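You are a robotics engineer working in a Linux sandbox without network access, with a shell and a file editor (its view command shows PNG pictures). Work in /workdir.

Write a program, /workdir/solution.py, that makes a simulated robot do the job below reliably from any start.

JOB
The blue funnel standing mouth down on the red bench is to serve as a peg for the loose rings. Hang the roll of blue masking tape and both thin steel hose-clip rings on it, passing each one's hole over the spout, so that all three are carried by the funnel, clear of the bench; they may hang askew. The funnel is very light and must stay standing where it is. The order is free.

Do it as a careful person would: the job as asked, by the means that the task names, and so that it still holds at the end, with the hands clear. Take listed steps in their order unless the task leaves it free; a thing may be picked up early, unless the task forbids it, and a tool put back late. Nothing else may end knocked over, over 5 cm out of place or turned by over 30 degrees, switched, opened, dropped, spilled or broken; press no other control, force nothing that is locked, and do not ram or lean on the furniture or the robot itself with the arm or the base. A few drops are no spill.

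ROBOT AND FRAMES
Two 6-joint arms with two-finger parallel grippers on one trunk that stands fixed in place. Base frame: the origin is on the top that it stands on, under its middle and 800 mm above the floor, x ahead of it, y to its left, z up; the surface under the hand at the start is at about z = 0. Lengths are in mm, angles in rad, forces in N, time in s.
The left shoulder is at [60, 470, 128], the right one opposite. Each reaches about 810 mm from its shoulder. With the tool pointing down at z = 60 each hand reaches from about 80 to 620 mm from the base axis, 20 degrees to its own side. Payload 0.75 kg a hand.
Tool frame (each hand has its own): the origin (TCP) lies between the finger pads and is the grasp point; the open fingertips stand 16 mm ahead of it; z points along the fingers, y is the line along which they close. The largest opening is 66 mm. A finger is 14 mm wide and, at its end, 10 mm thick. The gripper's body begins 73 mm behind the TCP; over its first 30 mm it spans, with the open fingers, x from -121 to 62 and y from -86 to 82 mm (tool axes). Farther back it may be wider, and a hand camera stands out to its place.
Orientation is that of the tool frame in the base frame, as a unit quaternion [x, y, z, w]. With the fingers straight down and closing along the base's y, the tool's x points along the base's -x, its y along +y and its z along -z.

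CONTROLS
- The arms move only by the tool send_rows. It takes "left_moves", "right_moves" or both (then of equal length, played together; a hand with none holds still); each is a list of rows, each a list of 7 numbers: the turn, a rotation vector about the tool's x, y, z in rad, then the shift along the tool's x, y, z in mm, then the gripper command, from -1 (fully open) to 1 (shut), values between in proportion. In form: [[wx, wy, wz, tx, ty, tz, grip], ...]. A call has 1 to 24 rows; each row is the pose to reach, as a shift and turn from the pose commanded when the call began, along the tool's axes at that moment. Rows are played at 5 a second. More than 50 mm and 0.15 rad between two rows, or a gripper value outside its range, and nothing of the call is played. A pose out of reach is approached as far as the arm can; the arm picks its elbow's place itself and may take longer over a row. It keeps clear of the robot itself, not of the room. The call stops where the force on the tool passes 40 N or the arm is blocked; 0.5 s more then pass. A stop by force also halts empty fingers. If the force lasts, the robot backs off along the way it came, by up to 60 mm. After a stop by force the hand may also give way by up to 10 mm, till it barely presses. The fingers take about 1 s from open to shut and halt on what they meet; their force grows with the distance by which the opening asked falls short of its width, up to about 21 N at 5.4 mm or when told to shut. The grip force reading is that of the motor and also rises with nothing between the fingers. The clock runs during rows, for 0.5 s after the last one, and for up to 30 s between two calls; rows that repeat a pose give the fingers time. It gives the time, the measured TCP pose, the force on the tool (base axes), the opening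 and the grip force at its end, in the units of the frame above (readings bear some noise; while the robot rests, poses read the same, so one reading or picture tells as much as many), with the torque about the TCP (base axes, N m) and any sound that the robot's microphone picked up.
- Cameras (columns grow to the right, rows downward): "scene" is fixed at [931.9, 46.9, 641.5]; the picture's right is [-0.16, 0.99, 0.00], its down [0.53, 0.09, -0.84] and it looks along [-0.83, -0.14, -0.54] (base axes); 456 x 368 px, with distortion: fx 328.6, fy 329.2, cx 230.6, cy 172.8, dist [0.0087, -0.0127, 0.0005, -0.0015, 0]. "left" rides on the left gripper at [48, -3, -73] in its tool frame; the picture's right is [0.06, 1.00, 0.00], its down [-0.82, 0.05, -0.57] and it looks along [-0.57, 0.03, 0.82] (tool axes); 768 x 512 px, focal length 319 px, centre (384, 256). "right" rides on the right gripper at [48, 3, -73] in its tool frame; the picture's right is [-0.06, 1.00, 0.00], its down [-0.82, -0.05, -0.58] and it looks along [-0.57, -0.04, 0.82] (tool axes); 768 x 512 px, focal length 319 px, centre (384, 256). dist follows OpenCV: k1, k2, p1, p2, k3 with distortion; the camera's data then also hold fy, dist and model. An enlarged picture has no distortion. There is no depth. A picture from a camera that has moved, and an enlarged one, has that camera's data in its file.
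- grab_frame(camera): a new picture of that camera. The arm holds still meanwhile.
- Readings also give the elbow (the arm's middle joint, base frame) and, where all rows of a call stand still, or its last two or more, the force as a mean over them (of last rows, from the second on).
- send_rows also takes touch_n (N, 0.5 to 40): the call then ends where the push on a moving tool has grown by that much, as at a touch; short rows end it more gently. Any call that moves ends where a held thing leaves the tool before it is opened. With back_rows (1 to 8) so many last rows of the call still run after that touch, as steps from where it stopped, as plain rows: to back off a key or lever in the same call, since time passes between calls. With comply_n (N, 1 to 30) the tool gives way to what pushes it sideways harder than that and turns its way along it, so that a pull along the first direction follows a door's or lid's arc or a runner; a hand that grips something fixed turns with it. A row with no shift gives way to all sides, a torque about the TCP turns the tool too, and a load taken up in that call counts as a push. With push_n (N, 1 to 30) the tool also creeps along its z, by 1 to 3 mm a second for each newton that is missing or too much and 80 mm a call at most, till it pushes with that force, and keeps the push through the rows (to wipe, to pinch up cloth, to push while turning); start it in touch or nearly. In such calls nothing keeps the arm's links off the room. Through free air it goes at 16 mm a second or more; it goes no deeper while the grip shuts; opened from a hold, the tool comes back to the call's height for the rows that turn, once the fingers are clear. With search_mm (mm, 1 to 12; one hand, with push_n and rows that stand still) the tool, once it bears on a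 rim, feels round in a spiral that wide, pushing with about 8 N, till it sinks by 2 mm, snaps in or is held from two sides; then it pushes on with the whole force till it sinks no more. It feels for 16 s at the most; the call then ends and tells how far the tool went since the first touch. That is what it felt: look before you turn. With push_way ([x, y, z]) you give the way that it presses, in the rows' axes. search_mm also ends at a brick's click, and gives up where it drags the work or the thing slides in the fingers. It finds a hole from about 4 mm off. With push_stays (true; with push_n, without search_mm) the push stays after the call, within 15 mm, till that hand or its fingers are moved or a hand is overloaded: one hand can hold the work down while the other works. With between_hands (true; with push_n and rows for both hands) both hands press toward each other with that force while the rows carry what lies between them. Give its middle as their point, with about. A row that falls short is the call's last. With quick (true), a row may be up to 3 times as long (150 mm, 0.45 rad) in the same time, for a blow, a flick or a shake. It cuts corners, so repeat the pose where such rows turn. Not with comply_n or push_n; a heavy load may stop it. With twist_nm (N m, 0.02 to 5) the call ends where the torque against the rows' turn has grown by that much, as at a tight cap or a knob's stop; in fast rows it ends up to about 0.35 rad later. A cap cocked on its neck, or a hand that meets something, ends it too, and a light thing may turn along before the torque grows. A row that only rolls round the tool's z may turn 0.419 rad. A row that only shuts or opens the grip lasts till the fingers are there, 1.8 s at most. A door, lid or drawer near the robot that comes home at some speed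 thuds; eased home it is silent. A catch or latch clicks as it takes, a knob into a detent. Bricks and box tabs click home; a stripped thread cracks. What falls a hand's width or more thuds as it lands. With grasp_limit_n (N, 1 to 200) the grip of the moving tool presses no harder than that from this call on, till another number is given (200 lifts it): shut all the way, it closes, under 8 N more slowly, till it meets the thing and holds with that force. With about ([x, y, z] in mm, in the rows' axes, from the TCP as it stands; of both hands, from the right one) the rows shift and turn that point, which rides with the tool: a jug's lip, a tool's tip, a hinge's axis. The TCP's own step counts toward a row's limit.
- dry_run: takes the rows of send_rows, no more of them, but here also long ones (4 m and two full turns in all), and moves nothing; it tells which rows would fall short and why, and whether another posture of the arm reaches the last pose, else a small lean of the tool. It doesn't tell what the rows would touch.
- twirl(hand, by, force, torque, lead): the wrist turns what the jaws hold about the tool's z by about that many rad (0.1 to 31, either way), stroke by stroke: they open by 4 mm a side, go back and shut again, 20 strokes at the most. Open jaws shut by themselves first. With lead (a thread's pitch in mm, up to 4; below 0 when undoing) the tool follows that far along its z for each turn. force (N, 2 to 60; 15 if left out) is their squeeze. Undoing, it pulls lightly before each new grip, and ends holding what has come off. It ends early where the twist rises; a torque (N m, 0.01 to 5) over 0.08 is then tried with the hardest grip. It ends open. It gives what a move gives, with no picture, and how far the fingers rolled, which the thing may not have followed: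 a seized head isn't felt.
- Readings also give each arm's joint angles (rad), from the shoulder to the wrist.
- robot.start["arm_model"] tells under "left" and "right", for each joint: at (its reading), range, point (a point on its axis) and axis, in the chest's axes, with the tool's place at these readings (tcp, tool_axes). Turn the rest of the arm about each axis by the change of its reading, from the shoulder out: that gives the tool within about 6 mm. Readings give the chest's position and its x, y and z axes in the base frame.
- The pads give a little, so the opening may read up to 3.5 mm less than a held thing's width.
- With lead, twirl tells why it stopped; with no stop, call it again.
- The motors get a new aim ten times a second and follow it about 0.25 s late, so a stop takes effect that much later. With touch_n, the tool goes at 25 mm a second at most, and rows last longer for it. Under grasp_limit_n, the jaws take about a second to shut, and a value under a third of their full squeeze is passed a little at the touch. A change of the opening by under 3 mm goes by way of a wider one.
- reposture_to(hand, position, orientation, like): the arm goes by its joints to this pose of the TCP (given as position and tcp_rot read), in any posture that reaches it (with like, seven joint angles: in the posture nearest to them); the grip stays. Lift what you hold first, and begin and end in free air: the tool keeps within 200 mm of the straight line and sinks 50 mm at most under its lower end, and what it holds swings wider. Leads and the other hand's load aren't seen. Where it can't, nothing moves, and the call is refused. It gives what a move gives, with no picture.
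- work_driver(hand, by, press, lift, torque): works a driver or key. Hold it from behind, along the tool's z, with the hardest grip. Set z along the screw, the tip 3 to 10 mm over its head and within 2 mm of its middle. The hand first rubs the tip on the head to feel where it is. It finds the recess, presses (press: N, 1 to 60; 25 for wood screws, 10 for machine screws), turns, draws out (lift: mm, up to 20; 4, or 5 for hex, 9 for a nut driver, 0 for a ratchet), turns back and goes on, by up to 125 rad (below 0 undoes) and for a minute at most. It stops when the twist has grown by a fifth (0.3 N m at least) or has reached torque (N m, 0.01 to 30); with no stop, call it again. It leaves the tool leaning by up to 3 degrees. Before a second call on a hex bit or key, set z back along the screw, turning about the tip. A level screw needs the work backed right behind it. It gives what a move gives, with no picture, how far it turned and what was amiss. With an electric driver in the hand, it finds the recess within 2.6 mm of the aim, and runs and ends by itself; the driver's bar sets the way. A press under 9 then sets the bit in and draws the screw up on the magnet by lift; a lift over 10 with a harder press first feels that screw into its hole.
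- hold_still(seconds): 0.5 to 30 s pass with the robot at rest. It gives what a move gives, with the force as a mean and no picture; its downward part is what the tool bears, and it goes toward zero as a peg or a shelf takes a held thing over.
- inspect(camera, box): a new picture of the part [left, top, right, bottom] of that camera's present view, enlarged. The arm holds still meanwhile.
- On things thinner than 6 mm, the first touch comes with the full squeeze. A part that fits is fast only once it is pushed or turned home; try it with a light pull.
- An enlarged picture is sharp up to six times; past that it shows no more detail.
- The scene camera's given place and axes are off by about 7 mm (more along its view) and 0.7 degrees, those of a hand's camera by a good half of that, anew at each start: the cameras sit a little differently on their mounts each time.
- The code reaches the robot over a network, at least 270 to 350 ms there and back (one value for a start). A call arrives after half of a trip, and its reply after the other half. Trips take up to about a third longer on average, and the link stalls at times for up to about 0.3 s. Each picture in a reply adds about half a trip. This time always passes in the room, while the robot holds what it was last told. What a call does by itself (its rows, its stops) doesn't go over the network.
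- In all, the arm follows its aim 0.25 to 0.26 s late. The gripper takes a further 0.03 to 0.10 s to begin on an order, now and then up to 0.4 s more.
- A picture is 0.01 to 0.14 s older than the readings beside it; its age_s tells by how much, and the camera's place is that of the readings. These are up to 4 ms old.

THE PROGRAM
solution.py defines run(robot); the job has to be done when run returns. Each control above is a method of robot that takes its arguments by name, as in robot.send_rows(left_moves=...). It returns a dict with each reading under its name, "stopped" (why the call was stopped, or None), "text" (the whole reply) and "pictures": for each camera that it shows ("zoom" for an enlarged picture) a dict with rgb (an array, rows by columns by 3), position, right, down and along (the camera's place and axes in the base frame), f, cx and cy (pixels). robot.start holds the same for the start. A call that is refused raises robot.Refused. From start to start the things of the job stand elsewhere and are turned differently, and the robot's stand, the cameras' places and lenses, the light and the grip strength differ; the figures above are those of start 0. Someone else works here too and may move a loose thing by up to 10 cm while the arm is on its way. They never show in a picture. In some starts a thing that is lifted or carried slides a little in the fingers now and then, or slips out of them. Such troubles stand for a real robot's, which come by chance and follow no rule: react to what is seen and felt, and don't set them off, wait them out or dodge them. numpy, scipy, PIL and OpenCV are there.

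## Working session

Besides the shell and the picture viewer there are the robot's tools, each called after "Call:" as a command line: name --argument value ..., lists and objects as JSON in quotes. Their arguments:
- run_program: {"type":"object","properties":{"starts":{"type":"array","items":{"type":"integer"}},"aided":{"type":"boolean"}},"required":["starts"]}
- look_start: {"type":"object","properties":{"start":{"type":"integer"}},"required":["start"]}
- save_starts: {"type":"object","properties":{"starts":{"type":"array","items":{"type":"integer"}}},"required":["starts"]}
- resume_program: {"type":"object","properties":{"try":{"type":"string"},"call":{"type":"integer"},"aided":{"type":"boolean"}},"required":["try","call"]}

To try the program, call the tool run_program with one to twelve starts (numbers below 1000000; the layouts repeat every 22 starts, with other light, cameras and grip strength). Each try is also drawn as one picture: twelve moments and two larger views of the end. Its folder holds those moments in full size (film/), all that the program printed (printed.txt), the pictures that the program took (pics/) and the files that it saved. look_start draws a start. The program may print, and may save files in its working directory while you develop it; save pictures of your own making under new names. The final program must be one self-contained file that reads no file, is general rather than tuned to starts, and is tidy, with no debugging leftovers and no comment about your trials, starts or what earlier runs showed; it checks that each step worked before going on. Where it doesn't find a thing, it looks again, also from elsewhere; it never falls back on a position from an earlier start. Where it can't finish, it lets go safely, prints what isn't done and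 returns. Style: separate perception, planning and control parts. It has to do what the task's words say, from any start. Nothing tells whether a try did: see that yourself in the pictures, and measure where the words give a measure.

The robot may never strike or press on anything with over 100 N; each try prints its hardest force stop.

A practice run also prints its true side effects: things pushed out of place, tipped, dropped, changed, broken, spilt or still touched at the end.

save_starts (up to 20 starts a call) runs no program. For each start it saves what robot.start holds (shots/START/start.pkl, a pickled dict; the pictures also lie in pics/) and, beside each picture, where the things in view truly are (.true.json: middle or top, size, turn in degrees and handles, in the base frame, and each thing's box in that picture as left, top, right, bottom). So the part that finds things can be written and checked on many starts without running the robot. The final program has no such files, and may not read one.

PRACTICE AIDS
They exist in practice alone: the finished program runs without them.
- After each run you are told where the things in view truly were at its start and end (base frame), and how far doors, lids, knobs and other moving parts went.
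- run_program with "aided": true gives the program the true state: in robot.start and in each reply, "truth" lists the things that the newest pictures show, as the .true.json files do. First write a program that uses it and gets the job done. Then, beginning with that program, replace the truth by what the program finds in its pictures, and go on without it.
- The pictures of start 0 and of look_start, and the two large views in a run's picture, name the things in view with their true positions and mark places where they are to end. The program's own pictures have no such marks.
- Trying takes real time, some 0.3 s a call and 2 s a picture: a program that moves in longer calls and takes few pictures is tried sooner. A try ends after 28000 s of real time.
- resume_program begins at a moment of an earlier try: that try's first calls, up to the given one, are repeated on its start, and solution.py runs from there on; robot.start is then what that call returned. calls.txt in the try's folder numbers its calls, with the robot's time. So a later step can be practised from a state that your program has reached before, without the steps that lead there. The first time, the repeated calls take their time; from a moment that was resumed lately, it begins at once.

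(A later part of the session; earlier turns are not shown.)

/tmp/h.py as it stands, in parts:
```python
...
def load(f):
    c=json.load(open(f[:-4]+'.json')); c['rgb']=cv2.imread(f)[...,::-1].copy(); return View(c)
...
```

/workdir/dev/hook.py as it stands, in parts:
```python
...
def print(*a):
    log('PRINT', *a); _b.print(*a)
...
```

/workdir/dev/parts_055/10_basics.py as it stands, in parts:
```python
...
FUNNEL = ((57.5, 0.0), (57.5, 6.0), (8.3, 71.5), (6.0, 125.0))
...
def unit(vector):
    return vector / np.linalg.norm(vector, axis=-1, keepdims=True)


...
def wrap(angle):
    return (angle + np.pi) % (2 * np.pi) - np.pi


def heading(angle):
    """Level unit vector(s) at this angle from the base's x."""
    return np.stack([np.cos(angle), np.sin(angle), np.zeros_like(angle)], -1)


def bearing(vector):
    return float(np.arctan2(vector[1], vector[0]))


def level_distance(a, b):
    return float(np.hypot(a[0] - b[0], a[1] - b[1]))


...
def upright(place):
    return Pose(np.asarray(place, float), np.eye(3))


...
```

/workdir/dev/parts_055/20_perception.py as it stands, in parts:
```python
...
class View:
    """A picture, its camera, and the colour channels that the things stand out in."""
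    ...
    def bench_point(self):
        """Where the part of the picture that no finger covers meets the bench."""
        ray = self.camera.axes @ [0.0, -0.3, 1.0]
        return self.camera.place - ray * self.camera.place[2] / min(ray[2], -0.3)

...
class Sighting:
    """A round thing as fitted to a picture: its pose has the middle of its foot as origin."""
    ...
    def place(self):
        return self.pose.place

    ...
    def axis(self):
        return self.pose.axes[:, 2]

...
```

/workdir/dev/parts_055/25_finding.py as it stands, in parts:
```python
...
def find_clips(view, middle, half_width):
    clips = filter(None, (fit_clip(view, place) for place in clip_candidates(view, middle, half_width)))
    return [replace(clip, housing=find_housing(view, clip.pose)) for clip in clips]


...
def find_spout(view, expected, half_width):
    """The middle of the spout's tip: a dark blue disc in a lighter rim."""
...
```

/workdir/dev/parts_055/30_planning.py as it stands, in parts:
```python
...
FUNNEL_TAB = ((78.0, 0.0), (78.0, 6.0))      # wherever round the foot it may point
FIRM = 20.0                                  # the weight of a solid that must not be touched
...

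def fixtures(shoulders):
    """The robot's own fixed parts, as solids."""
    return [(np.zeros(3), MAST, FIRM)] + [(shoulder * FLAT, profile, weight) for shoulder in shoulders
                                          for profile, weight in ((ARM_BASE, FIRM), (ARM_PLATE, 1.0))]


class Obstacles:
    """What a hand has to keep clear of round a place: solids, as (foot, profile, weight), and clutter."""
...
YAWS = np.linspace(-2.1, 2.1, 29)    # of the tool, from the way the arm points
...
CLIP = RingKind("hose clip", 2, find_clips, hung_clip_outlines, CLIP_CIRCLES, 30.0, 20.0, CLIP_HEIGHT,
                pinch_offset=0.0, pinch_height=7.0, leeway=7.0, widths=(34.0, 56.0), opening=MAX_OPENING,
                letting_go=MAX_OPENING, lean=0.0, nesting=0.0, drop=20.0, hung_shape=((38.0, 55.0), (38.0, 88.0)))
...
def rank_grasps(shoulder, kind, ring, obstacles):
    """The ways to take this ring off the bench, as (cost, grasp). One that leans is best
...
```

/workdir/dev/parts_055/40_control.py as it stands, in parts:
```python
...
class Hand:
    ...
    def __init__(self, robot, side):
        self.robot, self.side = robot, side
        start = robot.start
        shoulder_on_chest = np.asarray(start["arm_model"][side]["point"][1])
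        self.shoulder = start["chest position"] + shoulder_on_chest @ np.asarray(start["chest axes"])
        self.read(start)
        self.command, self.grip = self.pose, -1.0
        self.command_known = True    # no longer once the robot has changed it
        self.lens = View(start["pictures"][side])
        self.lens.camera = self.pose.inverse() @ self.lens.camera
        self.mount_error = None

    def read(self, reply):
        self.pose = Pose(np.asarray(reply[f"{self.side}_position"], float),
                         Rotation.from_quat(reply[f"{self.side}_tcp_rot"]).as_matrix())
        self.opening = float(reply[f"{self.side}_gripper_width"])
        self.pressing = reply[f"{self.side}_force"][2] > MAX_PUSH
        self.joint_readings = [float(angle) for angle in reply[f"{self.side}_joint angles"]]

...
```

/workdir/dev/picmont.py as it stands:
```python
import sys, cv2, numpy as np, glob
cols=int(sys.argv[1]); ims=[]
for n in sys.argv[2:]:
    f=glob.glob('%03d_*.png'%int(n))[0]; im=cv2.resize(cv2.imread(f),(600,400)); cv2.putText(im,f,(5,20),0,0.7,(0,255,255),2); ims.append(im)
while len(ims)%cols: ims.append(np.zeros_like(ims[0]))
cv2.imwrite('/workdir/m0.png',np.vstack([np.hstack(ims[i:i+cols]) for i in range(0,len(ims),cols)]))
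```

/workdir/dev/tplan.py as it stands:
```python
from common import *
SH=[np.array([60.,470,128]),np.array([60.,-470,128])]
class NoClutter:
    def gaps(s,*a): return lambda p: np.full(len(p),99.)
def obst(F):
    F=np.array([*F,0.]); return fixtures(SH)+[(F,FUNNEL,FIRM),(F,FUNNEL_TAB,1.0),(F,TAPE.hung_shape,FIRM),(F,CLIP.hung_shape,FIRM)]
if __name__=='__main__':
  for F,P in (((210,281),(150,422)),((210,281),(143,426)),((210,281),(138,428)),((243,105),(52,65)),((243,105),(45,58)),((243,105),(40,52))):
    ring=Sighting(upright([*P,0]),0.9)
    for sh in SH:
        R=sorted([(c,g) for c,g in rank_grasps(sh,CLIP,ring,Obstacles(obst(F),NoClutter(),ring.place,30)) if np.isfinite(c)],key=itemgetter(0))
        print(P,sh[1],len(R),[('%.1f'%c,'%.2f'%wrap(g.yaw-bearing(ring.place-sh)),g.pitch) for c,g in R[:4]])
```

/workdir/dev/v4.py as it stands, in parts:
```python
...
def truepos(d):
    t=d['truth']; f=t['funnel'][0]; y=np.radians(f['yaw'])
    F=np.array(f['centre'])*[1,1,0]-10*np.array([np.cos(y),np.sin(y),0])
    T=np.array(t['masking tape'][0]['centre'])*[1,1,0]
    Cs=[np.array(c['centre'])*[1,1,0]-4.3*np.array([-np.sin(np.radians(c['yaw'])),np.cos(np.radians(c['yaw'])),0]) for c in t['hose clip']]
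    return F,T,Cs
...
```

```bash
cd /workdir/dev; cat x_guard.py x_guard2.py x_lag.py | head -120; diff <(cat parts_048hook/*) <(cat parts_049/*) | head -120
```

```text
def _exp(robot):
    hand = Hand(robot, 'left'); sh = hand.shoulder
    hand.travel(station(sh, 260, 1.3, 240, 0, 0))
    for opening, pitches in ((66, (-0.9, -0.78, -0.68, -0.55, -0.42)), (52, (-0.68,)), (0, (-0.68, -0.42))):
        hand.set_opening(opening)
        for pitch in pitches:
            res = []
            for z in (-10, -5, 0, 5, 10, 15, 20, 30):
                az = -1.5
                def pose(r): return Grasp(CLIP, az, pitch, 0.0).pose(sh * FLAT + r * heading(az) + z * UP)
                best = np.nan
                radii = np.arange(124, 73, -3.0)
                try: ok = hand.reachable(backed_off(pose(160), HOVER), [pose(r) for r in radii])
                except Setback as e: log(e); break
                if any(ok): best = radii[ok].min()
                res.append(best)
            log('GUARD', opening, pitch, np.array(res))
    for pitch, z, r in ((-0.68, 10, 85), (-0.68, 0, 80), (-0.78, 10, 85)):
        log(hand.call('dry_run', **hand.rows([backed_off(pose(160), HOVER), pose(r)]))['text'])
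_run = _exp

def _exp(robot):
    hand = Hand(robot, 'left'); sh = hand.shoulder
    hand.travel(station(sh, 260, 1.3, 240, 0, 0))
    def tip_pose(point, yaw, pitch, roll=0.0):
        axes = tool_axes(yaw, pitch, roll)
        return Pose(point - FINGERTIP * axes[:, 2], axes)
    for opening in (66, 0):
        hand.set_opening(opening)
        az = -1.3
        for pitch in (0.0, -0.3, -0.55, -0.8):
            res = []
            for off in (-1.57, -1.2, -0.8, -0.4, 0, 0.4, 0.8, 1.2, 1.57):
                def pose(r): return tip_pose(sh * FLAT + r * heading(az) + 4 * UP, az + off, pitch)
                radii = np.arange(172, 75, -6.0)
                try: ok = hand.reachable(hand.way_to(backed_off(pose(190), HOVER)), [pose(r) for r in radii])
                except Setback as e: log(e); res.append(-1); continue
                res.append(radii[ok].min() if any(ok) else np.nan)
            log('GUARD base', opening, pitch, np.array(res))
        for az in (0.8, -0.8):
          for pitch in (-0.55, -0.3, 0.0, 0.3, 0.55):
            res = []
            for off in (-1.57, -0.8, 0, 0.8, 1.57):
                def pose(r): return tip_pose(r * heading(az) + 4 * UP, -1.57 + off, pitch)
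                radii = np.arange(120, 35, -5.0)
                try: ok = hand.reachable(hand.way_to(backed_off(pose(170), HOVER)), [pose(r) for r in radii])
                except Setback as e: log(e); res.append(-1); continue
                res.append(radii[ok].min() if any(ok) else np.nan)
            log('GUARD mast', opening, az, pitch, np.array(res))
_run = _exp

def _resumed(robot, start_no):
    first = _pickle.load(open('/workdir/shots/%d/start.pkl' % start_no, 'rb'))
    now = robot.start
    robot.start = first
    job = Job(robot)
    for hand in job.hands:
        hand.read(now); hand.command = hand.pose; hand.command_known = False
    return job


def _exp(robot):
    job = _resumed(robot, 11); hand = job.hand; sh = hand.shoulder
    hand.move(backed_off(hand.pose, 50)); hand.restate_command()
    az = -0.3
    def pose(r, z, pitch): return Grasp(CLIP, az, pitch, 0.0).pose(sh * FLAT + r * heading(az) + z * UP)
    def go(tag, *goals):
        for g in goals: hand.send(straight(hand.command, g, 12) + [g])
        d = hand.pose.to_base(PAD) - hand.command.to_base(PAD)
        log('LAG', tag, 'radial %.1f z %.1f' % (d @ heading(az), d[2]), 'cmd-read mrad', 1000 * (joints_of(sh, hand.command) - joints_of(sh, hand.pose)), 'q', np.degrees(joints_of(sh, hand.pose)))
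    for pitch in (-0.55,):
        goal = pose(112, 16, pitch)
        go('straight', backed_off(goal, 45), backed_off(goal, 22), goal)
        for dp in (0.05, 0.1):
            go('  steepen %.2f' % dp, pose(112, 16, pitch - dp))
        go('  back 0.02', pose(112, 16, pitch - 0.08))
        go('  back 0.04', pose(112, 16, pitch - 0.06))
        go('straight', backed_off(goal, 45), backed_off(goal, 22), goal)
        go('  down 5', pose(112, 11, pitch))
        go('  steepen 0.1', pose(112, 11, pitch - 0.1))
        go('  up 3', pose(112, 14, pitch - 0.1))
        go('from flatter', backed_off(goal, 45), backed_off(pose(112, 16, pitch + 0.2), 8), goal)
        go('from flatter 2', backed_off(goal, 45), backed_off(pose(112, 16, pitch + 0.12), 3), goal)
        go('straight', backed_off(goal, 45), backed_off(goal, 22), goal)
        for k in range(2):
            hand.send([hand.command] * 10); go('  wait')
_run = _exp
737a738
> KNUCKLES = np.array([[0.0, -40.0, -46.0], [0.0, 40.0, -46.0]])   # in the tool frame
875c876
< def base_room(shoulder, tool, opening):
---
> def base_room(shoulder, tool):
877,878c878
<     knuckles = [[0.0, side * np.interp(opening, (0, MAX_OPENING), (15, 40)), -46.0] for side in (-1, 1)]
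<     return min(level_distance(knuckle, shoulder) for knuckle in tool.to_base(knuckles)) - KEEP_OUT
---
>     return min(level_distance(knuckle, shoulder) for knuckle in tool.to_base(KNUCKLES)) - KEEP_OUT
881c881
< def posture_cost(shoulder, tool, opening=MAX_OPENING):
---
> def posture_cost(shoulder, tool):
884c884
<     joints, room = joints_of(shoulder, tool), base_room(shoulder, tool, opening)
---
>     joints, room = joints_of(shoulder, tool), base_room(shoulder, tool)
963d962
< HOOKED_CLIP = replace(CLIP, opening=0.0, pinch_height=8.0)   # with the shut fingers in its hole
999,1000c998,999
<     def is_reached(self, tool, ring):
<         """Whether the fingers are placed well enough at the ring, with the tool where it is."""
---
>     def can_close(self, tool, ring):
>         """Whether the ring lies between the fingers well enough, with the tool where it is."""
1006,1016c1005
< @dataclass(frozen=True)
< class Hook(Grasp):
<     """A way to draw a ring along the bench, with the shut fingers in its hole."""
<     entry: np.ndarray = None         # from its middle to where they go in
<     pull: np.ndarray = None          # their move from there
< 
<     def pose(self, foot):
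<         return super().pose(foot + self.entry)
< 
< 
< def approach_cost(shoulder, tool, points, obstacles, opening=MAX_OPENING):
---
> def approach_cost(shoulder, tool, points, obstacles):
1018c1007
<     cost = max(posture_cost(shoulder, pose, opening) for pose in (tool, raised(backed_off(tool, HOVER))))
---
>     cost = max(posture_cost(shoulder, pose) for pose in (tool, raised(backed_off(tool, HOVER))))
1038,1055d1026
< def rank_hooks(shoulder, kind, ring, obstacles):
<     """The ways to draw this ring to a place where it is easier to take, as (cost, hook)."""
<     foot, points, ranked = ring.place * FLAT, gripper_points(kind.opening), []
<     nearest = min(obstacles.solids, key=lambda solid: gap_to(foot[None], *solid[:2]))[0]
<     entry, rim = 6 * unit(foot - nearest), circle(kind.outer, kind.height, full_turn(12))[0]
<     for pull in 60 * heading(full_turn(10)):
<         end = foot + entry + 0.85 * pull
<         there = obstacles.cost(np.vstack([rim + end, rim + end - pull / 4]))
<         if np.isfinite(there):
<             there += min(cost for cost, _ in rank_grasps(shoulder, CLIP, Sighting(upright(end), 1.0), obstacles))
<         for yaw, pitch in product(bearing(foot - shoulder) + YAWS, PITCHES if np.isfinite(there) else ()):
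<             hook = Hook(kind, yaw, pitch, 0.0, entry=entry, pull=pull)
<             cost = sum(weight * approach_cost(shoulder, hook.pose(place), points, obstacles, kind.opening)
<                        for weight, place in ((1.0, foot), (0.5, foot + pull)))
<             ranked.append((cost + there + 2.5 * pitch ** 2, hook))
<     return ranked
< 
< 
1539,1540c1510
<         rank = rank_hooks if kind is HOOKED_CLIP else rank_grasps
<         ranked = rank(hand.shoulder, kind, ring, self.bench.obstacles(ring.place * FLAT, kind.outer))
---
>         ranked = rank_grasps(hand.shoulder, kind, ring, self.bench.obstacles(ring.place * FLAT, kind.outer))
1591d1560
<         hand.set_opening(kind.opening)
1598a1568
>         hand.set_opening(kind.opening)
1606,1612c1576,1578
<     def approach(self, kind, ring):
<         """Brings the better hand down to the ring in stages, aiming anew from a picture at each;
<         gives the grasp and the ring."""
<         self.use(self.choose_hand(kind, ring))
<         hand = self.hand
<         grasp, ring = self.hover_over(kind, ring)
<         self.failed.append((ring.place, grasp.yaw))
---
>     def approach(self, grasp, ring):
>         """Comes down round the ring in stages, aiming anew from a picture at each; gives the ring."""
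>         hand, kind = self.hand, grasp.kind
1616,1620d1581
<         return grasp, ring
< 
<     def settle(self, grasp, ring):
<         """Sets the open fingers right for closing on the ring; gives the ring."""
<         hand, kind = self.hand, grasp.kind
1624c1585
<             if separation(hand.pose, goal)[0] < 3.5 or hand.pressing and grasp.is_reached(hand.pose, ring):
---
>             if separation(hand.pose, goal)[0] < 3.5 or hand.pressing and grasp.can_close(hand.pose, ring):
1630,1631c1591,1592
<         if not grasp.is_reached(hand.pose, ring):
<             raise Setback(f"the fingers do not get to the {kind.name}")
---
>         if not grasp.can_close(hand.pose, ring):
>             raise Setback(f"the fingers do not get round the {kind.name}")
1635,1642d1595
<     def draw_out(self, clip):
<         """Draws a clip into the open, with the shut fingers in its hole; gives it as it then lies."""
<         hook, clip = self.approach(HOOKED_CLIP, clip)
<         self.hand.ease_off()
<         self.hand.move(self.hand.pose.shifted(hook.pull - 2 * UP), step=6)
<         self.let_go()
<         return self.look_again(CLIP, Sighting(clip.pose.shifted(hook.pull), clip.support), 45)
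< 
1644,1650c1597,1598
<         """Takes the ring off the bench, and checks how it is held. After each two failures at
<         one place, a clip is first drawn away from there."""
<         self.bench.forget(kind, ring)
<         if kind is CLIP and len(self.failures(ring)) % 3 == 2:
<             ring = self.draw_out(ring)
<         grasp, ring = self.approach(kind, ring)
<         ring = self.settle(grasp, ring)
---
>         """Takes the ring off the bench, and checks how it is held."""
```

```bash
cd /workdir/runs; for d in 046_* 047_* 048_*; do echo "== $d: $(cat $d/printed.txt | tr '\n' '|' | cut -c1-330)"; done; grep -h "GUARD" 0*/log.txt | head -60
```

```text
== 046_start3: 
== 047_start10: drawn to [142.5 399.1   3.2]|
== 047_start16: setback the hose clip is not where it was|
== 047_start21: setback the hose clip is not where it was|
== 048_start10: drawn to [147.4 433.4   4.4]|
== 048_start16: drawn to [106.5 -30.9   3. ]|
== 048_start21: setback stopped in row 4 (left hand): the force on the tool passed its limit at 47 N (the readings are from after the stop)|
== 048_start3: drawn to [ 64.1 300.5   3.7]|
GUARD 66 0 [ 91.  101.  118.5 127.  191.    nan]
GUARD 66 0.15 [ 97.  107.  122.5 131.  190.    nan]
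GUARD 66 0.3 [102.5 114.  131.  140.  190.    nan]
GUARD 66 0.45 [111.  122.5 140.  150.  187.  231. ]
GUARD 66 0.6 [121.  132.5 147.  155.5 192.5 230. ]
GUARD 66 0.9 [138.5 147.  158.5 164.  192.5 228.5]
GUARD 66 1.2 [152.5 157.  161.  165.5 195.5 210. ]
GUARD 66 1.57 [182.5 178.5 167.  172.5 184.  177. ]
GUARD 66 2.1 [214.  198.5 181.  167.  154.  145.5]
GUARD 66 2.9 [  nan   nan 192.5 167.  117.    nan]
GUARD 66 -0.3 [101.  112.5 130.  138.5 192.5 230. ]
GUARD 66 -0.9 [  nan 145.5 155.5 161.  190.  227. ]
GUARD 50 0 [ 91.  101.  118.5 127.  191.    nan]
GUARD 50 0.3 [102.5 114.  131.  140.  190.    nan]
GUARD 50 0.6 [118.5 130.  144.  151.  192.5 230. ]
GUARD 66 -0.9 [ 82.  88.  88.  91.  97. 103. 109. 112.]
GUARD 66 -0.78 [ 88.  91.  91.  94. 100. 103. 109. 112.]
GUARD 66 -0.68 [ 94.  94.  94.  97. 100. 106. 109. 112.]
GUARD 66 -0.55 [ 97. 100. 100. 100. 103. 106. 109. 112.]
GUARD 66 -0.42 [103. 103. 103. 103. 103. 106. 109. 112.]
GUARD 52 -0.68 [ 94.  97.  94.  97. 100. 106. 109. 112.]
GUARD 0 -0.68 [ 94.  97.  97.  97. 100. 103. 106. 112.]
GUARD 0 -0.42 [106. 106. 106. 106. 106. 106. 106. 109.]
GUARD base 66 0.0 [166. 166. 160. 148. 130. 148. 166. 160. 172.]
GUARD base 66 -0.3 [ nan 160. 148. 130. 112. 130. 154. 160. 172.]
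GUARD base 66 -0.55 [ nan 154. 136. 112. 100. 112. 142. 154.  nan]
GUARD base 66 -0.8 [ nan 148. 130. 100.  88. 106. 130. 154.  nan]
GUARD mast 66 0.8 -0.55 [ nan  nan  nan 110.  65.]
GUARD mast 66 0.8 -0.3 [115.  nan  nan 110.  75.]
GUARD mast 66 0.8 0.0 [100.  nan 100. 110.  95.]
GUARD mast 66 0.8 0.3 [ 80.  85.  85. 110. 120.]
GUARD mast 66 0.8 0.55 [ 65.  40.  70. 110.  nan]
GUARD mast 66 -0.8 -0.55 [nan nan nan nan nan]
GUARD mast 66 -0.8 -0.3 [nan nan nan nan nan]
GUARD mast 66 -0.8 0.0 [nan nan nan nan nan]
GUARD mast 66 -0.8 0.3 [ nan 105. 115. 120.  nan]
GUARD mast 66 -0.8 0.55 [ nan 105.  nan  nan  nan]
GUARD base 0 0.0 [166. 160. 148. 136. 130. 136. 136. 160. 172.]
GUARD base 0 -0.3 [ nan 154. 130. 118. 112. 118. 130. 154. 172.]
GUARD base 0 -0.55 [ nan 154. 118. 106. 100. 106. 118. 154.  nan]
GUARD base 0 -0.8 [ nan 142. 106.  94.  88. 100. 112. 142.  nan]
GUARD mast 0 0.8 -0.55 [nan nan nan 80. 60.]
GUARD mast 0 0.8 -0.3 [115.  nan  nan 100.  70.]
GUARD mast 0 0.8 0.0 [ 85.  nan  85. 105.  80.]
GUARD mast 0 0.8 0.3 [ 70.  85.  75. 105. 120.]
GUARD mast 0 0.8 0.55 [60. 50. 65. 90. nan]
GUARD mast 0 -0.8 -0.55 [nan nan nan nan nan]
GUARD mast 0 -0.8 -0.3 [nan nan nan nan nan]
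GUARD mast 0 -0.8 0.0 [nan nan nan nan nan]
GUARD mast 0 -0.8 0.3 [ nan 105. 115. 120.  nan]
GUARD mast 0 -0.8 0.55 [nan 80. nan nan nan]
```

```bash
cd /workdir/runs/055_start138; cat printed.txt | uniq -c | head; ls pics | grep png | tr '\n' ' ' | cut -c1-1100; echo; cd pics; python3 /workdir/dev/picmont.py 3 $(ls | grep png | awk -F_ '$1>=150{print $1+0}' | head -9 | tr '\n' ' ')
```

```text
      1 Trying again: stopped in row 1 (left hand): the held thing left the tool.
      1 Trying again: the hose clip is not where it was.
     18 Trying again: there is no way to take the hose clip.
      1 Done: roll of tape, 1 of 1 seen hanging on the funnel.
      1 Not done: hose clip, 1 of 2 seen hanging on the funnel.
000_left.png 000_right.png 000_scene.png 002_left.png 005_left.png 008_left.png 011_left.png 014_left.png 015_zoom.png 018_left.png 022_left.png 023_zoom.png 029_zoom.png 031_zoom.png 034_zoom.png 036_zoom.png 040_zoom.png 049_left.png 055_left.png 056_zoom.png 062_zoom.png 064_zoom.png 066_zoom.png 071_zoom.png 075_zoom.png 079_left.png 082_zoom.png 092_zoom.png 101_zoom.png 105_left.png 106_zoom.png 109_zoom.png 111_zoom.png 119_left.png 120_zoom.png 123_zoom.png 126_zoom.png 128_zoom.png 130_zoom.png 134_zoom.png 138_left.png 142_zoom.png 151_zoom.png 158_zoom.png 159_left.png 163_left.png 166_left.png 170_left.png 173_left.png 177_left.png 180_left.png 184_left.png 187_left.png 191_left.png 194_left.png 197_left.png 201_left.png 204_left.png 207_left.png 211_left.png 214_left.png 217_left.png 
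```

View /workdir/m0.png

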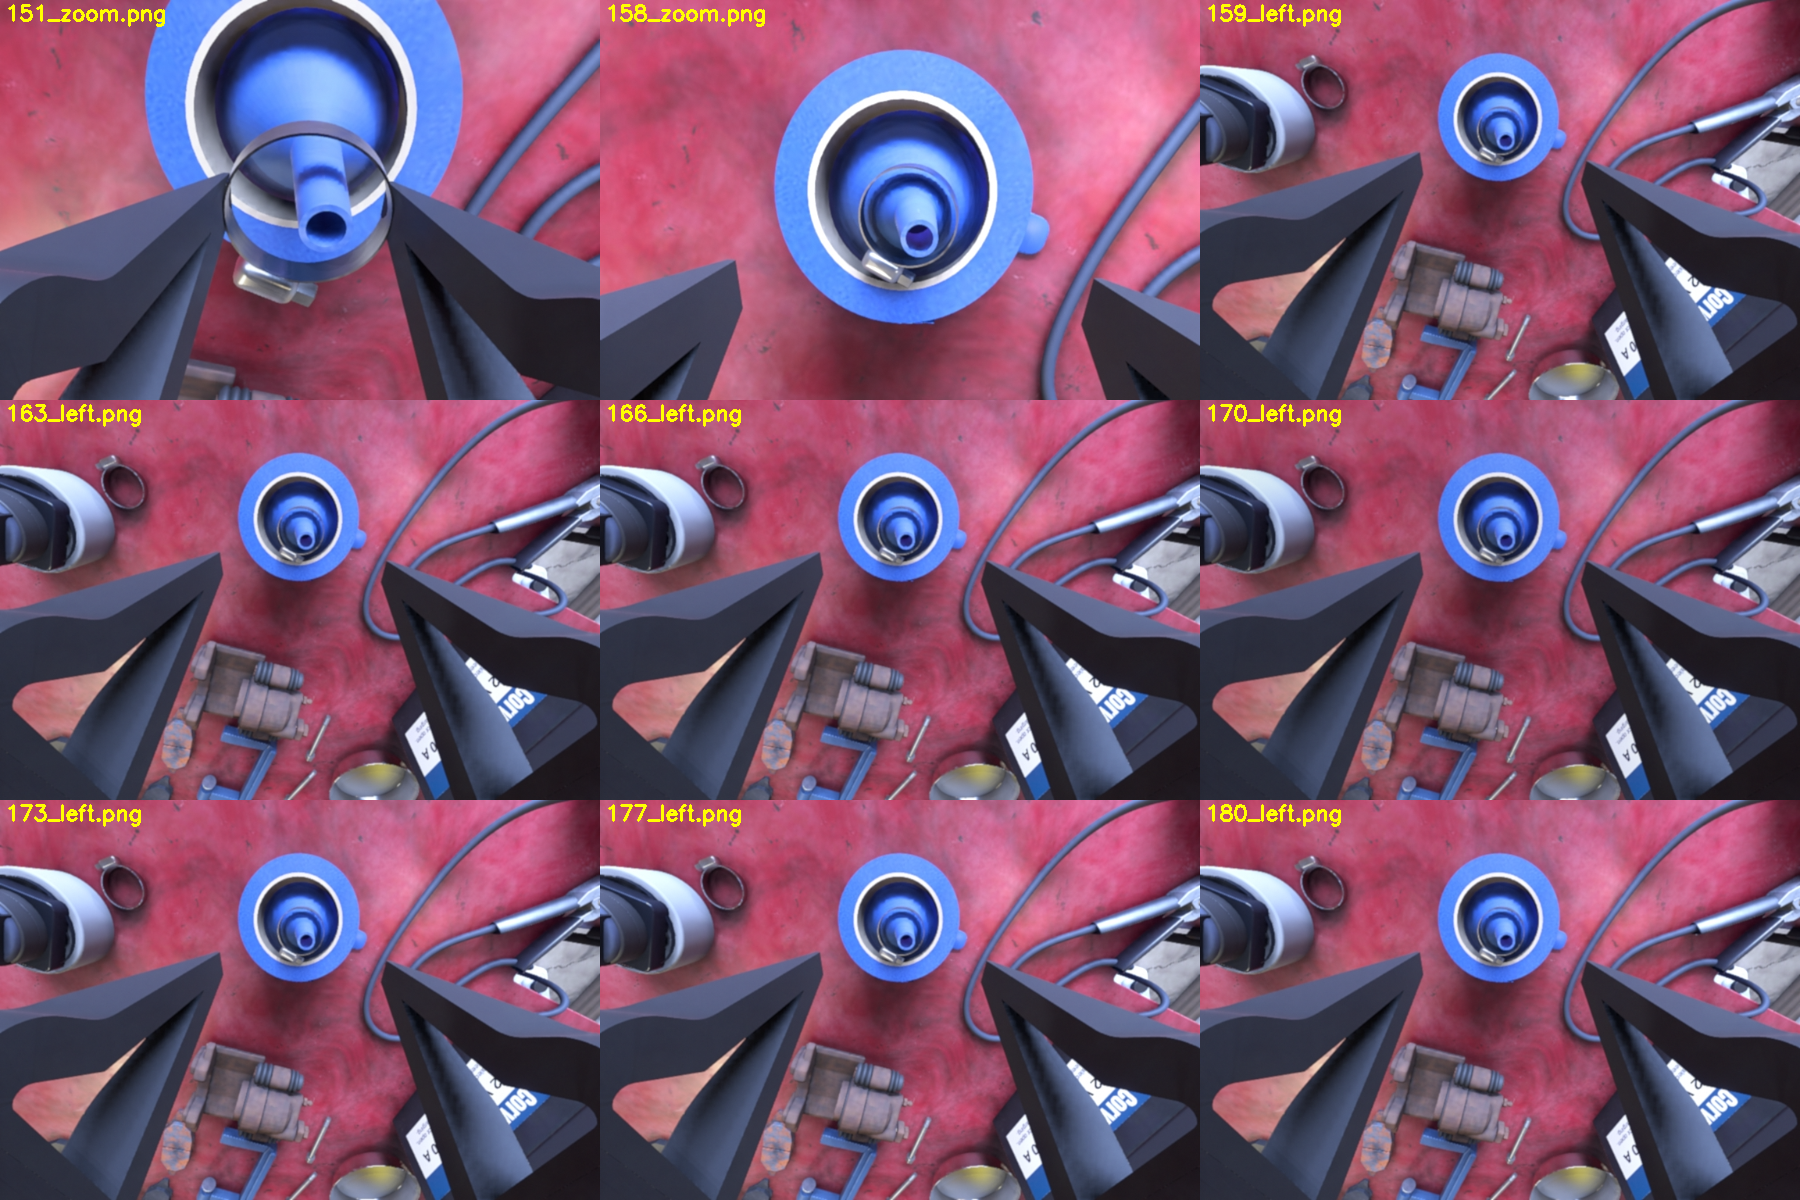

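```bash
cd /workdir/dev; cat common.py; cat > t138.py <<'E'
from common import *
import json
from tplan import *
for n in ('159','163','180'):
    f='/workdir/runs/055_start138/pics/%s_left.png'%n
    c=json.load(open(f[:-4]+'.json')); c['rgb']=cv2.imread(f)[...,::-1].copy(); v=View(c)
    for r in find_clips(v, v.bench_point(), 260): print(n,r.place.round(1), round(r.support,2), np.degrees(r.axis[:2]).round(1), r.leaning)
    print(v.camera.place.round(), find_spout(v,np.array([243,105,125.]),60))
E
python3 t138.py; cat parts/25_finding.py | sed -n 1,200p
```

```text
import sys, pickle, glob, json, time
sys.path.insert(0,'/workdir/dev')
from mont import mont
for f in sorted(glob.glob('/workdir/dev/parts/[1-3]*.py')): exec(compile(open(f).read(),f,'exec'))
np.set_printoptions(precision=2, suppress=True, linewidth=200)
def truepos(d):
    t=d['truth']; f=t['funnel'][0]; y=np.radians(f['yaw'])
    F=np.array(f['centre'])*[1,1,0]-10*np.array([np.cos(y),np.sin(y),0])
    T=np.array(t['masking tape'][0]['centre'])*[1,1,0]
    Cs=[np.array(c['centre'])*[1,1,0]+3.5*np.array([-np.sin(np.radians(c['yaw'])),np.cos(np.radians(c['yaw'])),0]) for c in t['hose clip']]
    return F,T,Cs
def loadD(f):
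    D=pickle.load(open(f,'rb'))
    DD=[d for d in D if d['tag']=='survey']
    sh=mount_error([View(d['cam']) for d in DD],Pose(DD[0]['p'],DD[0]['R']),DD[0]['w'])
    for d in D: d['mount']=sh
    return D
def mkview(d):
    v=View(d['cam']); v.rgb=d['cam']['rgb']
    if not d['tag'].startswith('scene'):
        v.camera=v.camera.shifted(d['R']@d['mount']); v.mask_fingers(Pose(d['p'],d['R']),d['w'])
    return v
def drawfit(im,v,s,fn,col=(255,255,0)):
    for o in fn(s.pose.to_local(v.camera.place)):
        for u in v.project(s.pose.to_base(o.points)):
            if np.abs(u).max()<5000: cv2.circle(im,tuple(u.round().astype(int)),1,col,-1)
159 [60.8 27.2  1.1] 0.81 [0.  1.3] False
[215. 122. 296.] [241.41  86.25 110.5 ]
163 [60.2 26.9  0. ] 0.81 [0.5 1.4] False
[216. 122. 296.] [241.58  86.09 108.99]
180 [60.  26.8 -0.5] 0.88 [0.6 1.4] False
[216. 121. 294.] [241.5   86.29 108.92]


# ---- the things themselves --------------------------------------------------

def best_of(sightings, least=0.0):
    sightings = [sighting for sighting in sightings if sighting.support >= least]
    return max(sightings, key=attrgetter("support"), default=None)


def lies_on_bench(sighting):
    """One that lies askew, as it does across a lead, has to show clearly."""
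    return abs(sighting.place[2]) < 30 and not sighting.standing and (sighting.tilt < 0.25 or sighting.support > 0.55)


def find_blue(view, pattern, outlines_from, middle, half_width):
    fits = [fit_outlines(view, outlines_from, upright(place), (12, 6, 3, 1.5, 1), (30, 30, 10), 0.06)
            for place in blue_candidates(view, pattern, middle, half_width)]
    return [fit for fit in fits if lies_on_bench(fit)]


def find_funnel(view, middle, half_width):
    return best_of(find_blue(view, FUNNEL_PATTERN, funnel_outlines, middle, half_width), 0.55)


def find_tapes(view, middle, half_width):
    return [tape for tape in find_blue(view, TAPE_PATTERN, tape_outlines, middle, half_width) if tape.support > 0.3]


def fit_clip(view, place):
    """The clip that shows where a level one at this place would. If that fits only in part, it may be leaning."""
    top = place + CLIP_HEIGHT * UP

    def best_fit(depths, leans, least):
        guesses = (Pose(top + depth * unit(top - view.camera.place), turn(lean)) @ upright(-CLIP_HEIGHT * UP)
                   for depth, lean in product(depths, leans))
        fits = (fit_outlines(view, clip_outlines, guess, (3, 2, 1, 1), (30, 30, 12), 0.06) for guess in guesses)
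        return best_of(filter(lies_on_bench, fits), least)

    clip = best_fit((0, -12, 12), [np.zeros(3)], 0.3)
    if clip and clip.support < 0.7:
        return best_fit([0], 0.4 * heading(full_turn(6)), clip.support + 0.2) or clip
    return clip


def find_clips(view, middle, half_width):
    clips = filter(None, (fit_clip(view, place) for place in clip_candidates(view, middle, half_width)))
    return [replace(clip, housing=find_housing(view, clip.pose)) for clip in clips]


def find_housing(view, clip):
    """The way from a clip's middle to its screw housing: the pale lump outside the band."""
    ways = heading(full_turn(72))
    points = (HOUSING_RADIUS + np.arange(-2, 3))[:, None, None] * ways + CLIP_HEIGHT * UP
    red = view.sample("red", view.project(clip.to_base(points)))
    pale = np.nan_to_num(np.clip(1 - red / max(np.median(np.nan_to_num(red)), 0.1), 0, 1)).mean(0)
    pale = sum(np.roll(pale, shift) for shift in range(-5, 6)) / 11
    return clip.axes @ ways[pale.argmax()] if pale.max() > 0.25 else None


def small_lumps(view, middle, half_width, step=1.5):
    """Places at the height of middle where something about as long as a clip has bare bench all round."""
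    grid = plane_grid(middle, half_width + 45, step) + middle[2] * UP
    covered = (np.nan_to_num(view.sample("bare", view.project(grid))) < 0.5).astype(np.uint8)
    covered = cv2.morphologyEx(covered, cv2.MORPH_OPEN, np.ones((2, 2)))
    covered = cv2.morphologyEx(covered, cv2.MORPH_CLOSE, np.ones((5, 5)))
    circles = map(cv2.minEnclosingCircle, cv2.findContours(covered, cv2.RETR_LIST, cv2.CHAIN_APPROX_NONE)[0])
    return [grid[int(row), int(column)] for (column, row), radius in circles if 16 < radius * step < 38]


def fit_standing_clip(view, place):
    """The clip on its edge that fits best with its middle near this place. Its support
    is how much more of the bench is hidden where its band should be than round about."""
    frame, band = Pose(place, turn([np.pi / 2, 0, 0])), circle(CLIP_RADIUS, CLIP_HEIGHT / 2, full_turn(36))[0]
    turns = np.array(list(product(np.linspace(-0.1, np.pi + 0.1, 22), (-0.1, 0.1))))
    shifts = plane_grid(np.zeros(2), 12, 3.0).reshape(-1, 3) @ frame.axes @ Rotation.from_euler("YX", turns).as_matrix()
    states = np.hstack([np.vstack(shifts) - CLIP_HEIGHT / 2 * UP, np.repeat(turns, shifts.shape[1], 0)])

    def penalty(others):
        places, axes = posed_rings(frame, others)
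        bare = view.sample("bare", view.project(places[:, None] + band @ axes.swapaxes(1, 2)))
        return 0.3 * np.nan_to_num(bare, nan=0.5).mean(1)

    clip = fit_circles(view, CLIP_CIRCLES, frame, states, penalty, coarse=True).pose
    away = distance_from(view, ring_facets(view, clip, [CLIP_RADIUS], CLIP_HEIGHT)) / view.scale_at(place)
    around, within = ((view.channels["bare"] * zone).sum() / max((view.channels["free"] * zone).sum(), 1)
                      for zone in ((away > 2.5) & (away < 14), away == 0))
    return Sighting(clip, around - within)


def find_standing_clips(view, middle, half_width):
    mark_bare(view)
    middle = middle * FLAT + np.clip(middle[2], 15, 35) * UP
    clips = (fit_standing_clip(view, place) for place in [middle, *small_lumps(view, middle, half_width)])
    return [clip for clip in clips if clip.support > 0.55]


def bore_likeness(view, funnel):
    """From 0 to 1: how clearly the spout's bore is blue, and darker than its rim all round."""
    rings = [circle(share * SPOUT_BORE, SPOUT_TOP, full_turn(24))[0] for share in (0.3, 0.6, 1.18)]
    light, blue = (np.nan_to_num(view.sample(name, view.project(funnel.to_base(rings)))) for name in ("light", "blue"))
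    contrast = np.percentile(light[2], 20) - np.percentile(light[:2], 40)
    return float(np.clip(contrast / 0.9, 0, 1) * (np.median(blue[:2]) > 0.15))


def find_spout(view, expected, half_width):
    """The middle of the spout's tip: a dark blue disc in a lighter rim."""
    step = 0.4
    grid = plane_grid(expected, half_width + 8, step) + expected[2] * UP
    light, blue = (view.sample(name, view.project(grid)) for name in ("light", "blue"))
    bore, known = annulus_mean(light, 0, 0.7 * SPOUT_BORE / step)
    rim = annulus_mean(light, 1.05 * SPOUT_BORE / step, 1.3 * SPOUT_BORE / step)[0]
    blueness = np.clip(annulus_mean(blue, 0, 1.3 * SPOUT_BORE / step)[0] / 0.3, 0, 1)
    score = np.where(known > 0.6, (rim - bore) * blueness, 0.0)
    fits = [fit_outlines(view, spout_outlines, upright(place - SPOUT_TOP * UP), reaches, (20, 20, 10), 0.004, 0.2)
            for place, reaches in product(peaks(score, grid, 0.2, 6, 4), ((1.5, 0.8, 0.4), (0.5, 0.3)))]
    spout = best_of((Sighting(fit.pose, fit.support * bore_likeness(view, fit.pose)) for fit in fits), 0.4)
    return spout.pose.to_base(SPOUT_TOP * UP) if spout else None


def find_held(view, circles, pinch, last):
    """A ring in the fingers, which may have slid or swung since its last pose. The frame pinch lies
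    on the ring's axis, level with the pads; the fingers close along its y and point down its z.
    Round things below it can look alike, so a pose far from the last must fit clearly better."""
    height, before = circles[0][1], state_of(pinch, last)
    anywhere = np.array(list(product(np.linspace(-11, 11, 15), np.linspace(-6, 6, 5),
                                     np.linspace(-height - 6, 2 - height / 2, 5), np.linspace(-1.2, 1.2, 25), [0.0])))
    nearby = before + np.array(list(product(*(np.linspace(-1, 1, n) for n in (5, 3, 5, 3, 3))))) * [6, 3, 6, 0.2, 0.06]

    def penalty(states):
        return 0.03 * np.minimum(np.linalg.norm((states - before) / [5, 5, 5, 0.4, 0.2], axis=1), 2)

    return best_of((fit_circles(view, circles, pinch, states, penalty) for states in (nearby, anywhere)), 0.09)


def find_hung(view, outlines_from, foot, hole, heights, most):
    """The rings that hang round the funnel, with their feet at about these heights. Each ring's
    outline is hidden before the next is looked for."""
    leans, rings = [*(0.2 * heading(full_turn(5))), *(0.55 * heading(full_turn(8)))], []
    guesses = [Pose(foot + height * UP + 0.7 * hole * lean, turn_between(UP, unit(UP + lean)))
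               for height, lean in product(heights, leans)]
    reaches = np.array([0.2, 0.1, 0.05, 0.04]) * hole
    while len(rings) < most:
        fits = (fit_outlines(view, outlines_from, guess, reaches, 8, 0.2) for guess in guesses)
        ring = best_of((fit for fit in fits if level_distance(fit.place, foot) < 0.8 * hole
                        and abs(fit.place[2] - np.mean(heights)) < 22), 0.3 if rings else 0.36)
        if ring is None:
            break
        rings.append(ring)
        view.hide_line(ring.pose.to_base(outlines_from(ring.pose.to_local(view.camera.place))[-1].points), 0.6)
    return rings


def mark_bare(view):
    """Adds a channel for what shows the red bench, the worn patches that fade out of it, or a blue thing."""
    colours = cv2.GaussianBlur(view.colours, (0, 0), 1.5)
    red, green, blue = cv2.split(colours)
    painted = (red - green) / (red + green + 20) > 0.19
    slope = np.hypot(*(cv2.Sobel(np.log(colours + 15), -1, *order) for order in ((1, 0), (0, 1)))).max(2) / 8
    faded = (slope < 0.035) & ((red - blue) / (red + blue + 30) > 0.04)
    smooth = cv2.morphologyEx((painted | faded).astype(np.uint8), cv2.MORPH_OPEN, np.ones((5, 5), np.uint8))
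    regions = cv2.connectedComponents(smooth, connectivity=4)[1]
    share = np.bincount(regions.ravel(), painted.ravel()) / np.maximum(np.bincount(regions.ravel()), 1)
    bare = painted | (smooth > 0) & (share[regions] > 0.3) | (view.channels["blue"] > 0.3)
    view.channels["bare"] = bare.astype(np.float32)


class ClutterMap:
    """Where, at a few heights, something other than the job's things may stand on the bench."""
    STEP, HALF_WIDTH, MIDDLE = 4.0, 720.0, np.array([200.0, 0.0, 0.0])
    LEVELS = np.array([0.0, 25.0, 50.0])

    def __init__(self):
        self.grid = plane_grid(self.MIDDLE, self.HALF_WIDTH, self.STEP)
        self.weight = np.full((len(self.LEVELS), *self.grid.shape[:2]), 1e-3)
        self.covered = 0.7 * self.weight

    def add(self, view):
        """Near and steep views count the most."""
        mark_bare(view)
        bare = np.array([view.sample("bare", view.project(self.grid + level * UP)) for level in self.LEVELS])
        rays = view.camera.place - self.grid
        weight = np.where(np.isfinite(bare), (300 * rays[..., 2] / (rays ** 2).sum(-1)) ** 4, 0.0)
        self.covered += weight * np.nan_to_num(1 - bare)
        self.weight += weight

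    def gaps(self, own_place, own_radius):
        """A function that gives the level distance of points from the clutter. What lies within
        own_radius of own_place is left out, and thin things count only on the bench itself."""
        covered = (self.covered > 0.55 * self.weight) & (
            np.linalg.norm((self.grid - own_place) * FLAT, axis=-1) > own_radius)
        masks = [cv2.morphologyEx(mask.astype(np.uint8), cv2.MORPH_OPEN, np.ones((5, 5) if level else (2, 2), np.uint8))
                 for mask, level in zip(covered, self.LEVELS)]
        maps = np.array([cv2.distanceTransform(1 - mask, cv2.DIST_L2, 5) for mask in masks]) * self.STEP

        def look_up(points):
            cells = np.round((points - self.grid[0, 0])[:, :2] / self.STEP).astype(int)
            columns, rows = np.clip(cells, 0, len(self.grid) - 1).T
            return maps[np.abs(points[:, 2:] - self.LEVELS).argmin(1), rows, columns]

        return look_up
```

```bash
cd /workdir/dev; ls ../shots | tr '\n' ' '; ls ../shots/1 ../shots/1/pics | tr '\n' ' '; cat > them.py <<'E'
from tplan import *
import os
def truth(s):
    T={}
    for f in glob.glob('/workdir/shots/%d/**/*.true.json'%s,recursive=True):
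        d=json.load(open(f)); d=d if isinstance(d,list) else d.get('things') or d.get('truth') or d
        for t in d:
            T.setdefault(t['name'],{})[tuple(np.round(t['centre']))]=t
    return {k:list(v.values()) for k,v in T.items()}
def best(ring,solids):
    R=[(c,g,sh) for sh in SH for c,g in rank_grasps(sh,CLIP,ring,Obstacles(solids,NoClutter(),ring.place,30))]
    c,g,sh=min(R,key=itemgetter(0))
    return c,'%.1f(%.2f,%.2f)'%(c,wrap(g.yaw-bearing(ring.place-sh)),g.pitch)
if __name__=='__main__':
  for s in range(22):
    T=truth(s)
    if not all(k in T for k in ('funnel','masking tape','hose clip')): print(s,'missing',[ (k,len(T.get(k,[]))) for k in ('funnel','masking tape','hose clip')]); continue
    F,Tp,Cs=truepos(dict(truth=T))
    now=fixtures(SH)+[(F,FUNNEL,FIRM),(F,FUNNEL_TAB,1.0),(Tp,((56,0),(56,25)),FIRM)]; later=obst(F[:2])
    for C in Cs:
        foot=min((f for f,_,_ in fixtures(SH)),key=lambda f:level_distance(f,C))
        if level_distance(foot,C)>175 and level_distance(F,C)>150: continue
        out=[]
        for d in (20,0,-20):
            ring=Sighting(upright(C+d*unit(C-foot)),0.9)
            out.append('%s/%s'%(best(ring,now)[1],best(ring,later)[1]))
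        print(s,C[:2].round(),'fix %.0f fun %.0f'%(level_distance(foot,C),level_distance(F,C)),' | '.join(out),flush=True)
E
python3 them.py
```

```text
0 1 10 11 12 13 14 15 16 17 18 19 2 20 21 22 23 24 25 26 27 28 29 3 30 31 32 33 34 35 36 37 38 39 4 5 6 7 71 8 9 ../shots/1: pics start.pkl  ../shots/1/pics: 000_left.json 000_left.png 000_left.true.json 000_right.json 000_right.png 000_right.true.json 000_scene.json 000_scene.png 000_scene.true.json 0 [142. -54.] fix 152 fun 183 0.0(0.00,0.00)/0.0(0.00,0.00) | 0.0(0.00,0.00)/0.0(0.00,0.00) | 0.0(0.75,0.00)/0.0(0.75,0.00)
0 [ 63. 296.] fix 174 fun 242 0.0(0.00,0.00)/0.0(0.00,0.00) | 0.0(0.00,0.00)/0.0(0.00,0.00) | 0.0(0.00,0.00)/0.0(0.00,0.00)
1 [167. 423.] fix 117 fun 147 7.8(0.30,-0.15)/2.5(0.75,-0.68) | 6.7(0.30,-0.42)/7.9(0.60,-0.68) | 9.6(0.00,-0.42)/20.3(0.00,-0.30)
2 [134. -63.] fix 148 fun 148 0.0(0.30,0.00)/0.0(0.30,0.00) | 0.0(0.60,0.00)/0.0(0.45,0.00) | 0.1(0.45,0.18)/0.1(0.45,0.18)
3 [ -1. 174.] fix 174 fun 161 0.0(0.00,0.00)/0.0(0.00,0.00) | 0.0(0.00,0.00)/0.0(0.00,0.00) | 0.0(-0.30,0.00)/0.0(-0.30,0.00)
3 [ 90. 348.] fix 125 fun 121 1.4(-0.30,-0.15)/22.5(-0.15,0.00) | 3.4(-0.30,-0.30)/13.8(-0.15,0.00) | 10.9(-0.30,-0.42)/35.7(-0.30,-0.30)
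4 [127. -70.] fix 145 fun 177 0.0(0.00,0.00)/0.0(0.00,0.00) | 0.0(0.45,0.00)/0.0(0.45,0.00) | 0.1(0.45,0.18)/0.1(0.45,0.18)
6 [119. -10.] fix 120 fun 168 0.0(-0.60,0.00)/0.0(-0.60,0.00) | 0.1(-0.90,0.00)/0.1(-0.90,0.00) | 0.2(-1.35,-0.15)/0.2(-1.35,-0.15)
7 [132. -65.] fix 148 fun 150 0.0(0.15,0.00)/0.0(0.15,0.00) | 0.0(0.45,0.00)/0.0(0.45,0.00) | 0.1(0.60,0.00)/0.1(0.45,0.18)
9 [ 62. 131.] fix 145 fun 215 0.0(0.00,0.00)/0.0(0.00,0.00) | 0.0(0.15,0.00)/0.0(0.15,0.00) | 0.1(0.30,0.18)/0.1(0.30,0.18)
9 [ 50. 344.] fix 126 fun 121 0.7(0.00,-0.15)/1.3(-0.75,-0.55) | 1.2(0.00,-0.30)/3.3(-0.60,-0.68) | 3.2(-0.15,-0.68)/15.7(-0.45,-0.68)
10 [157. 447.] fix 100 fun 217 1.4(0.00,-0.30)/0.8(0.00,-0.42) | 6.4(0.00,-0.42)/2.7(0.00,-0.68) | inf(-2.10,0.00)/22.2(0.00,-0.68)
11 [169. 434.] fix 115 fun 195 7.8(0.30,-0.15)/0.1(0.00,-0.15) | 6.2(0.30,-0.42)/1.2(0.00,-0.42) | 10.1(0.00,-0.42)/4.5(0.00,-0.68)
12 [112. -39.] fix 119 fun 177 0.0(0.75,0.00)/0.0(0.75,0.00) | 0.1(-1.20,0.00)/0.1(-1.20,0.00) | 0.2(-1.35,-0.15)/0.2(-1.35,-0.15)
13 [79. 66.] fix 103 fun 129 0.4(-1.65,0.18)/4.1(-1.50,0.00) | 0.8(-1.65,0.30)/4.4(-1.65,0.18) | 7.2(-0.90,0.55)/13.2(1.80,0.00)
14 [ 123. -124.] fix 174 fun 225 0.0(0.00,0.00)/0.0(0.00,0.00) | 0.0(0.00,0.00)/0.0(0.00,0.00) | 0.0(0.00,0.00)/0.0(0.00,0.00)
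15 [ 103. -135.] fix 170 fun 218 0.0(0.00,0.00)/0.0(0.00,0.00) | 0.0(0.00,0.00)/0.0(0.00,0.00) | 0.0(0.00,0.00)/0.0(0.00,0.00)
16 [95. 18.] fix 97 fun 118 2.0(-1.80,0.00)/21.6(-1.05,-0.15) | 0.3(1.20,-0.15)/7.8(1.20,0.00) | 4.8(1.35,-0.30)/15.4(1.20,-0.15)
17 [ 29. 140.] fix 143 fun 207 0.0(0.30,0.00)/0.0(0.30,0.00) | 0.0(0.45,0.00)/0.0(0.45,0.00) | 0.1(0.60,0.18)/0.1(0.60,0.18)
17 [ 70. 340.] fix 131 fun 132 0.2(0.45,-0.15)/2.2(-0.90,-0.68) | 0.4(0.00,-0.15)/5.0(-0.75,-0.68) | 2.7(-0.30,-0.68)/15.9(-0.60,-0.68)
18 [100.  68.] fix 121 fun 105 2.2(-1.65,0.00)/11.4(-1.65,-0.15) | 0.7(-1.80,0.18)/7.8(-1.65,0.00) | 0.7(1.35,-0.30)/6.0(1.50,0.00)
18 [ 79. 142.] fix 163 fun 128 0.0(0.45,0.00)/0.1(0.45,0.18) | 0.0(0.60,0.00)/0.1(0.60,0.18) | 0.1(-1.20,0.00)/0.1(-1.20,0.00)
19 [ 108. -117.] fix 159 fun 215 0.0(0.00,0.00)/0.0(0.00,0.00) | 0.0(0.00,0.00)/0.0(0.00,0.00) | 0.0(0.15,0.00)/0.0(0.15,0.00)
20 [119. -93.] fix 151 fun 197 0.0(0.00,0.00)/0.0(0.00,0.00) | 0.0(0.30,0.00)/0.0(0.30,0.00) | 0.1(0.45,0.00)/0.1(0.45,0.00)
21 [ 22. 160.] fix 162 fun 195 0.0(0.00,0.00)/0.0(0.00,0.00) | 0.0(0.45,0.00)/0.0(0.45,0.00) | 0.0(0.60,0.00)/0.0(0.60,0.00)
21 [ 63. 371.] fix 99 fun 185 0.8(0.00,-0.42)/2.8(-0.45,-0.68) | 2.9(0.00,-0.68)/11.0(0.00,-0.42) | 24.2(0.00,-0.68)/34.7(0.00,-0.68)
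```

```bash
cd /workdir/dev; cat > tmast.py <<'E'
from tplan import *
import common, sys
st=pickle.load(open('/workdir/shots/1/start.pkl','rb')); print(np.round(st['arm_model']['left']['range'],2).tolist())
def best(P,solids):
    ring=Sighting(upright(P),0.9)
    R=[(c,g,sh) for sh in SH[:1 if P[1]>40 else 2] for c,g in rank_grasps(sh,CLIP,ring,Obstacles(solids,NoClutter(),ring.place,30))]
    c,g,sh=min(R,key=itemgetter(0))
    return '%5.1f(%s%5.2f,%5.2f)'%(c,'L' if sh[1]>0 else 'R',wrap(g.yaw-bearing(ring.place-sh)),g.pitch) if np.isfinite(c) else '       --          '
for name,Y in (('now',YAWS),('wide',np.linspace(-2.7,2.7,37))):
    common.YAWS=Y
    if name=='wide':
        src=open('parts/30_planning.py').read(); i=src.index('def posture_cost'); j=src.index('def fixtures')
        exec(src[i:j].replace('> 2.5','> 2.8'),common.__dict__)
    print(name)
    for az in (0,25,50,75,100,125,150):
        print('%4d'%az,*[best(r*heading(np.radians(az)),fixtures(SH)) for r in (72,80,90,105)],flush=True)
E
python3 tmast.py
```

```text
[[-3.05, 3.05], [-1.82, 1.22], [0.0, 0.0], [0.03, 3.11], [-3.05, 3.05], [-1.83, 2.2], [-3.05, 3.05]]
now
   0   1.2(R-1.50,-0.30)   0.4(L 1.65,-0.30)   0.4(L 1.65,-0.30)   0.3(R-1.50,-0.15)
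  25   1.2(L 1.95,-0.30)   0.5(L 1.95,-0.30)   0.4(L 1.65,-0.30)   0.2(L 1.35,-0.15)
  50   8.0(L 2.10,-0.30)   2.4(L 2.10,-0.30)   0.5(L 2.10,-0.30)   0.3(L 1.80,-0.15)
  75        --            11.6(L-0.30, 0.55)   3.1(L-0.30, 0.55)   0.5(L-0.90, 0.30)
 100        --            10.9(L 0.30, 0.55)   2.9(L 0.30, 0.55)   0.4(L-2.10,-0.15)
 125   3.1(L-2.10,-0.30)   0.6(L-2.10,-0.30)   0.5(L-1.95,-0.30)   0.2(L-1.65,-0.15)
 150   1.0(L-1.80,-0.42)   0.4(L-1.65,-0.30)   0.4(L-1.50,-0.30)   0.1(L-1.05,-0.15)
wide
   0   1.2(L 1.50,-0.30)   0.4(R-1.65,-0.30)   0.4(R-1.65,-0.30)   0.3(R-1.50,-0.15)
  25   1.2(L 1.95,-0.30)   0.5(L 1.95,-0.30)   0.4(L 1.65,-0.30)   0.2(L 1.35,-0.15)
  50   1.5(L 2.40,-0.30)   0.6(L 2.40,-0.30)   0.5(L 2.10,-0.30)   0.3(L 1.80,-0.15)
  75   5.5(L 2.70,-0.30)   1.5(L 2.70,-0.30)   0.7(L 2.55,-0.30)   0.5(L-0.90, 0.30)
 100   1.7(L-2.70,-0.30)   0.7(L-2.70,-0.30)   0.6(L-2.40,-0.30)   0.4(L-2.10,-0.15)
 125   1.2(L-2.25,-0.30)   0.5(L-2.25,-0.30)   0.5(L-1.95,-0.30)   0.2(L-1.65,-0.15)
 150   1.0(L-1.80,-0.42)   0.4(L-1.65,-0.30)   0.4(L-1.50,-0.30)   0.1(L-1.05,-0.15)
```

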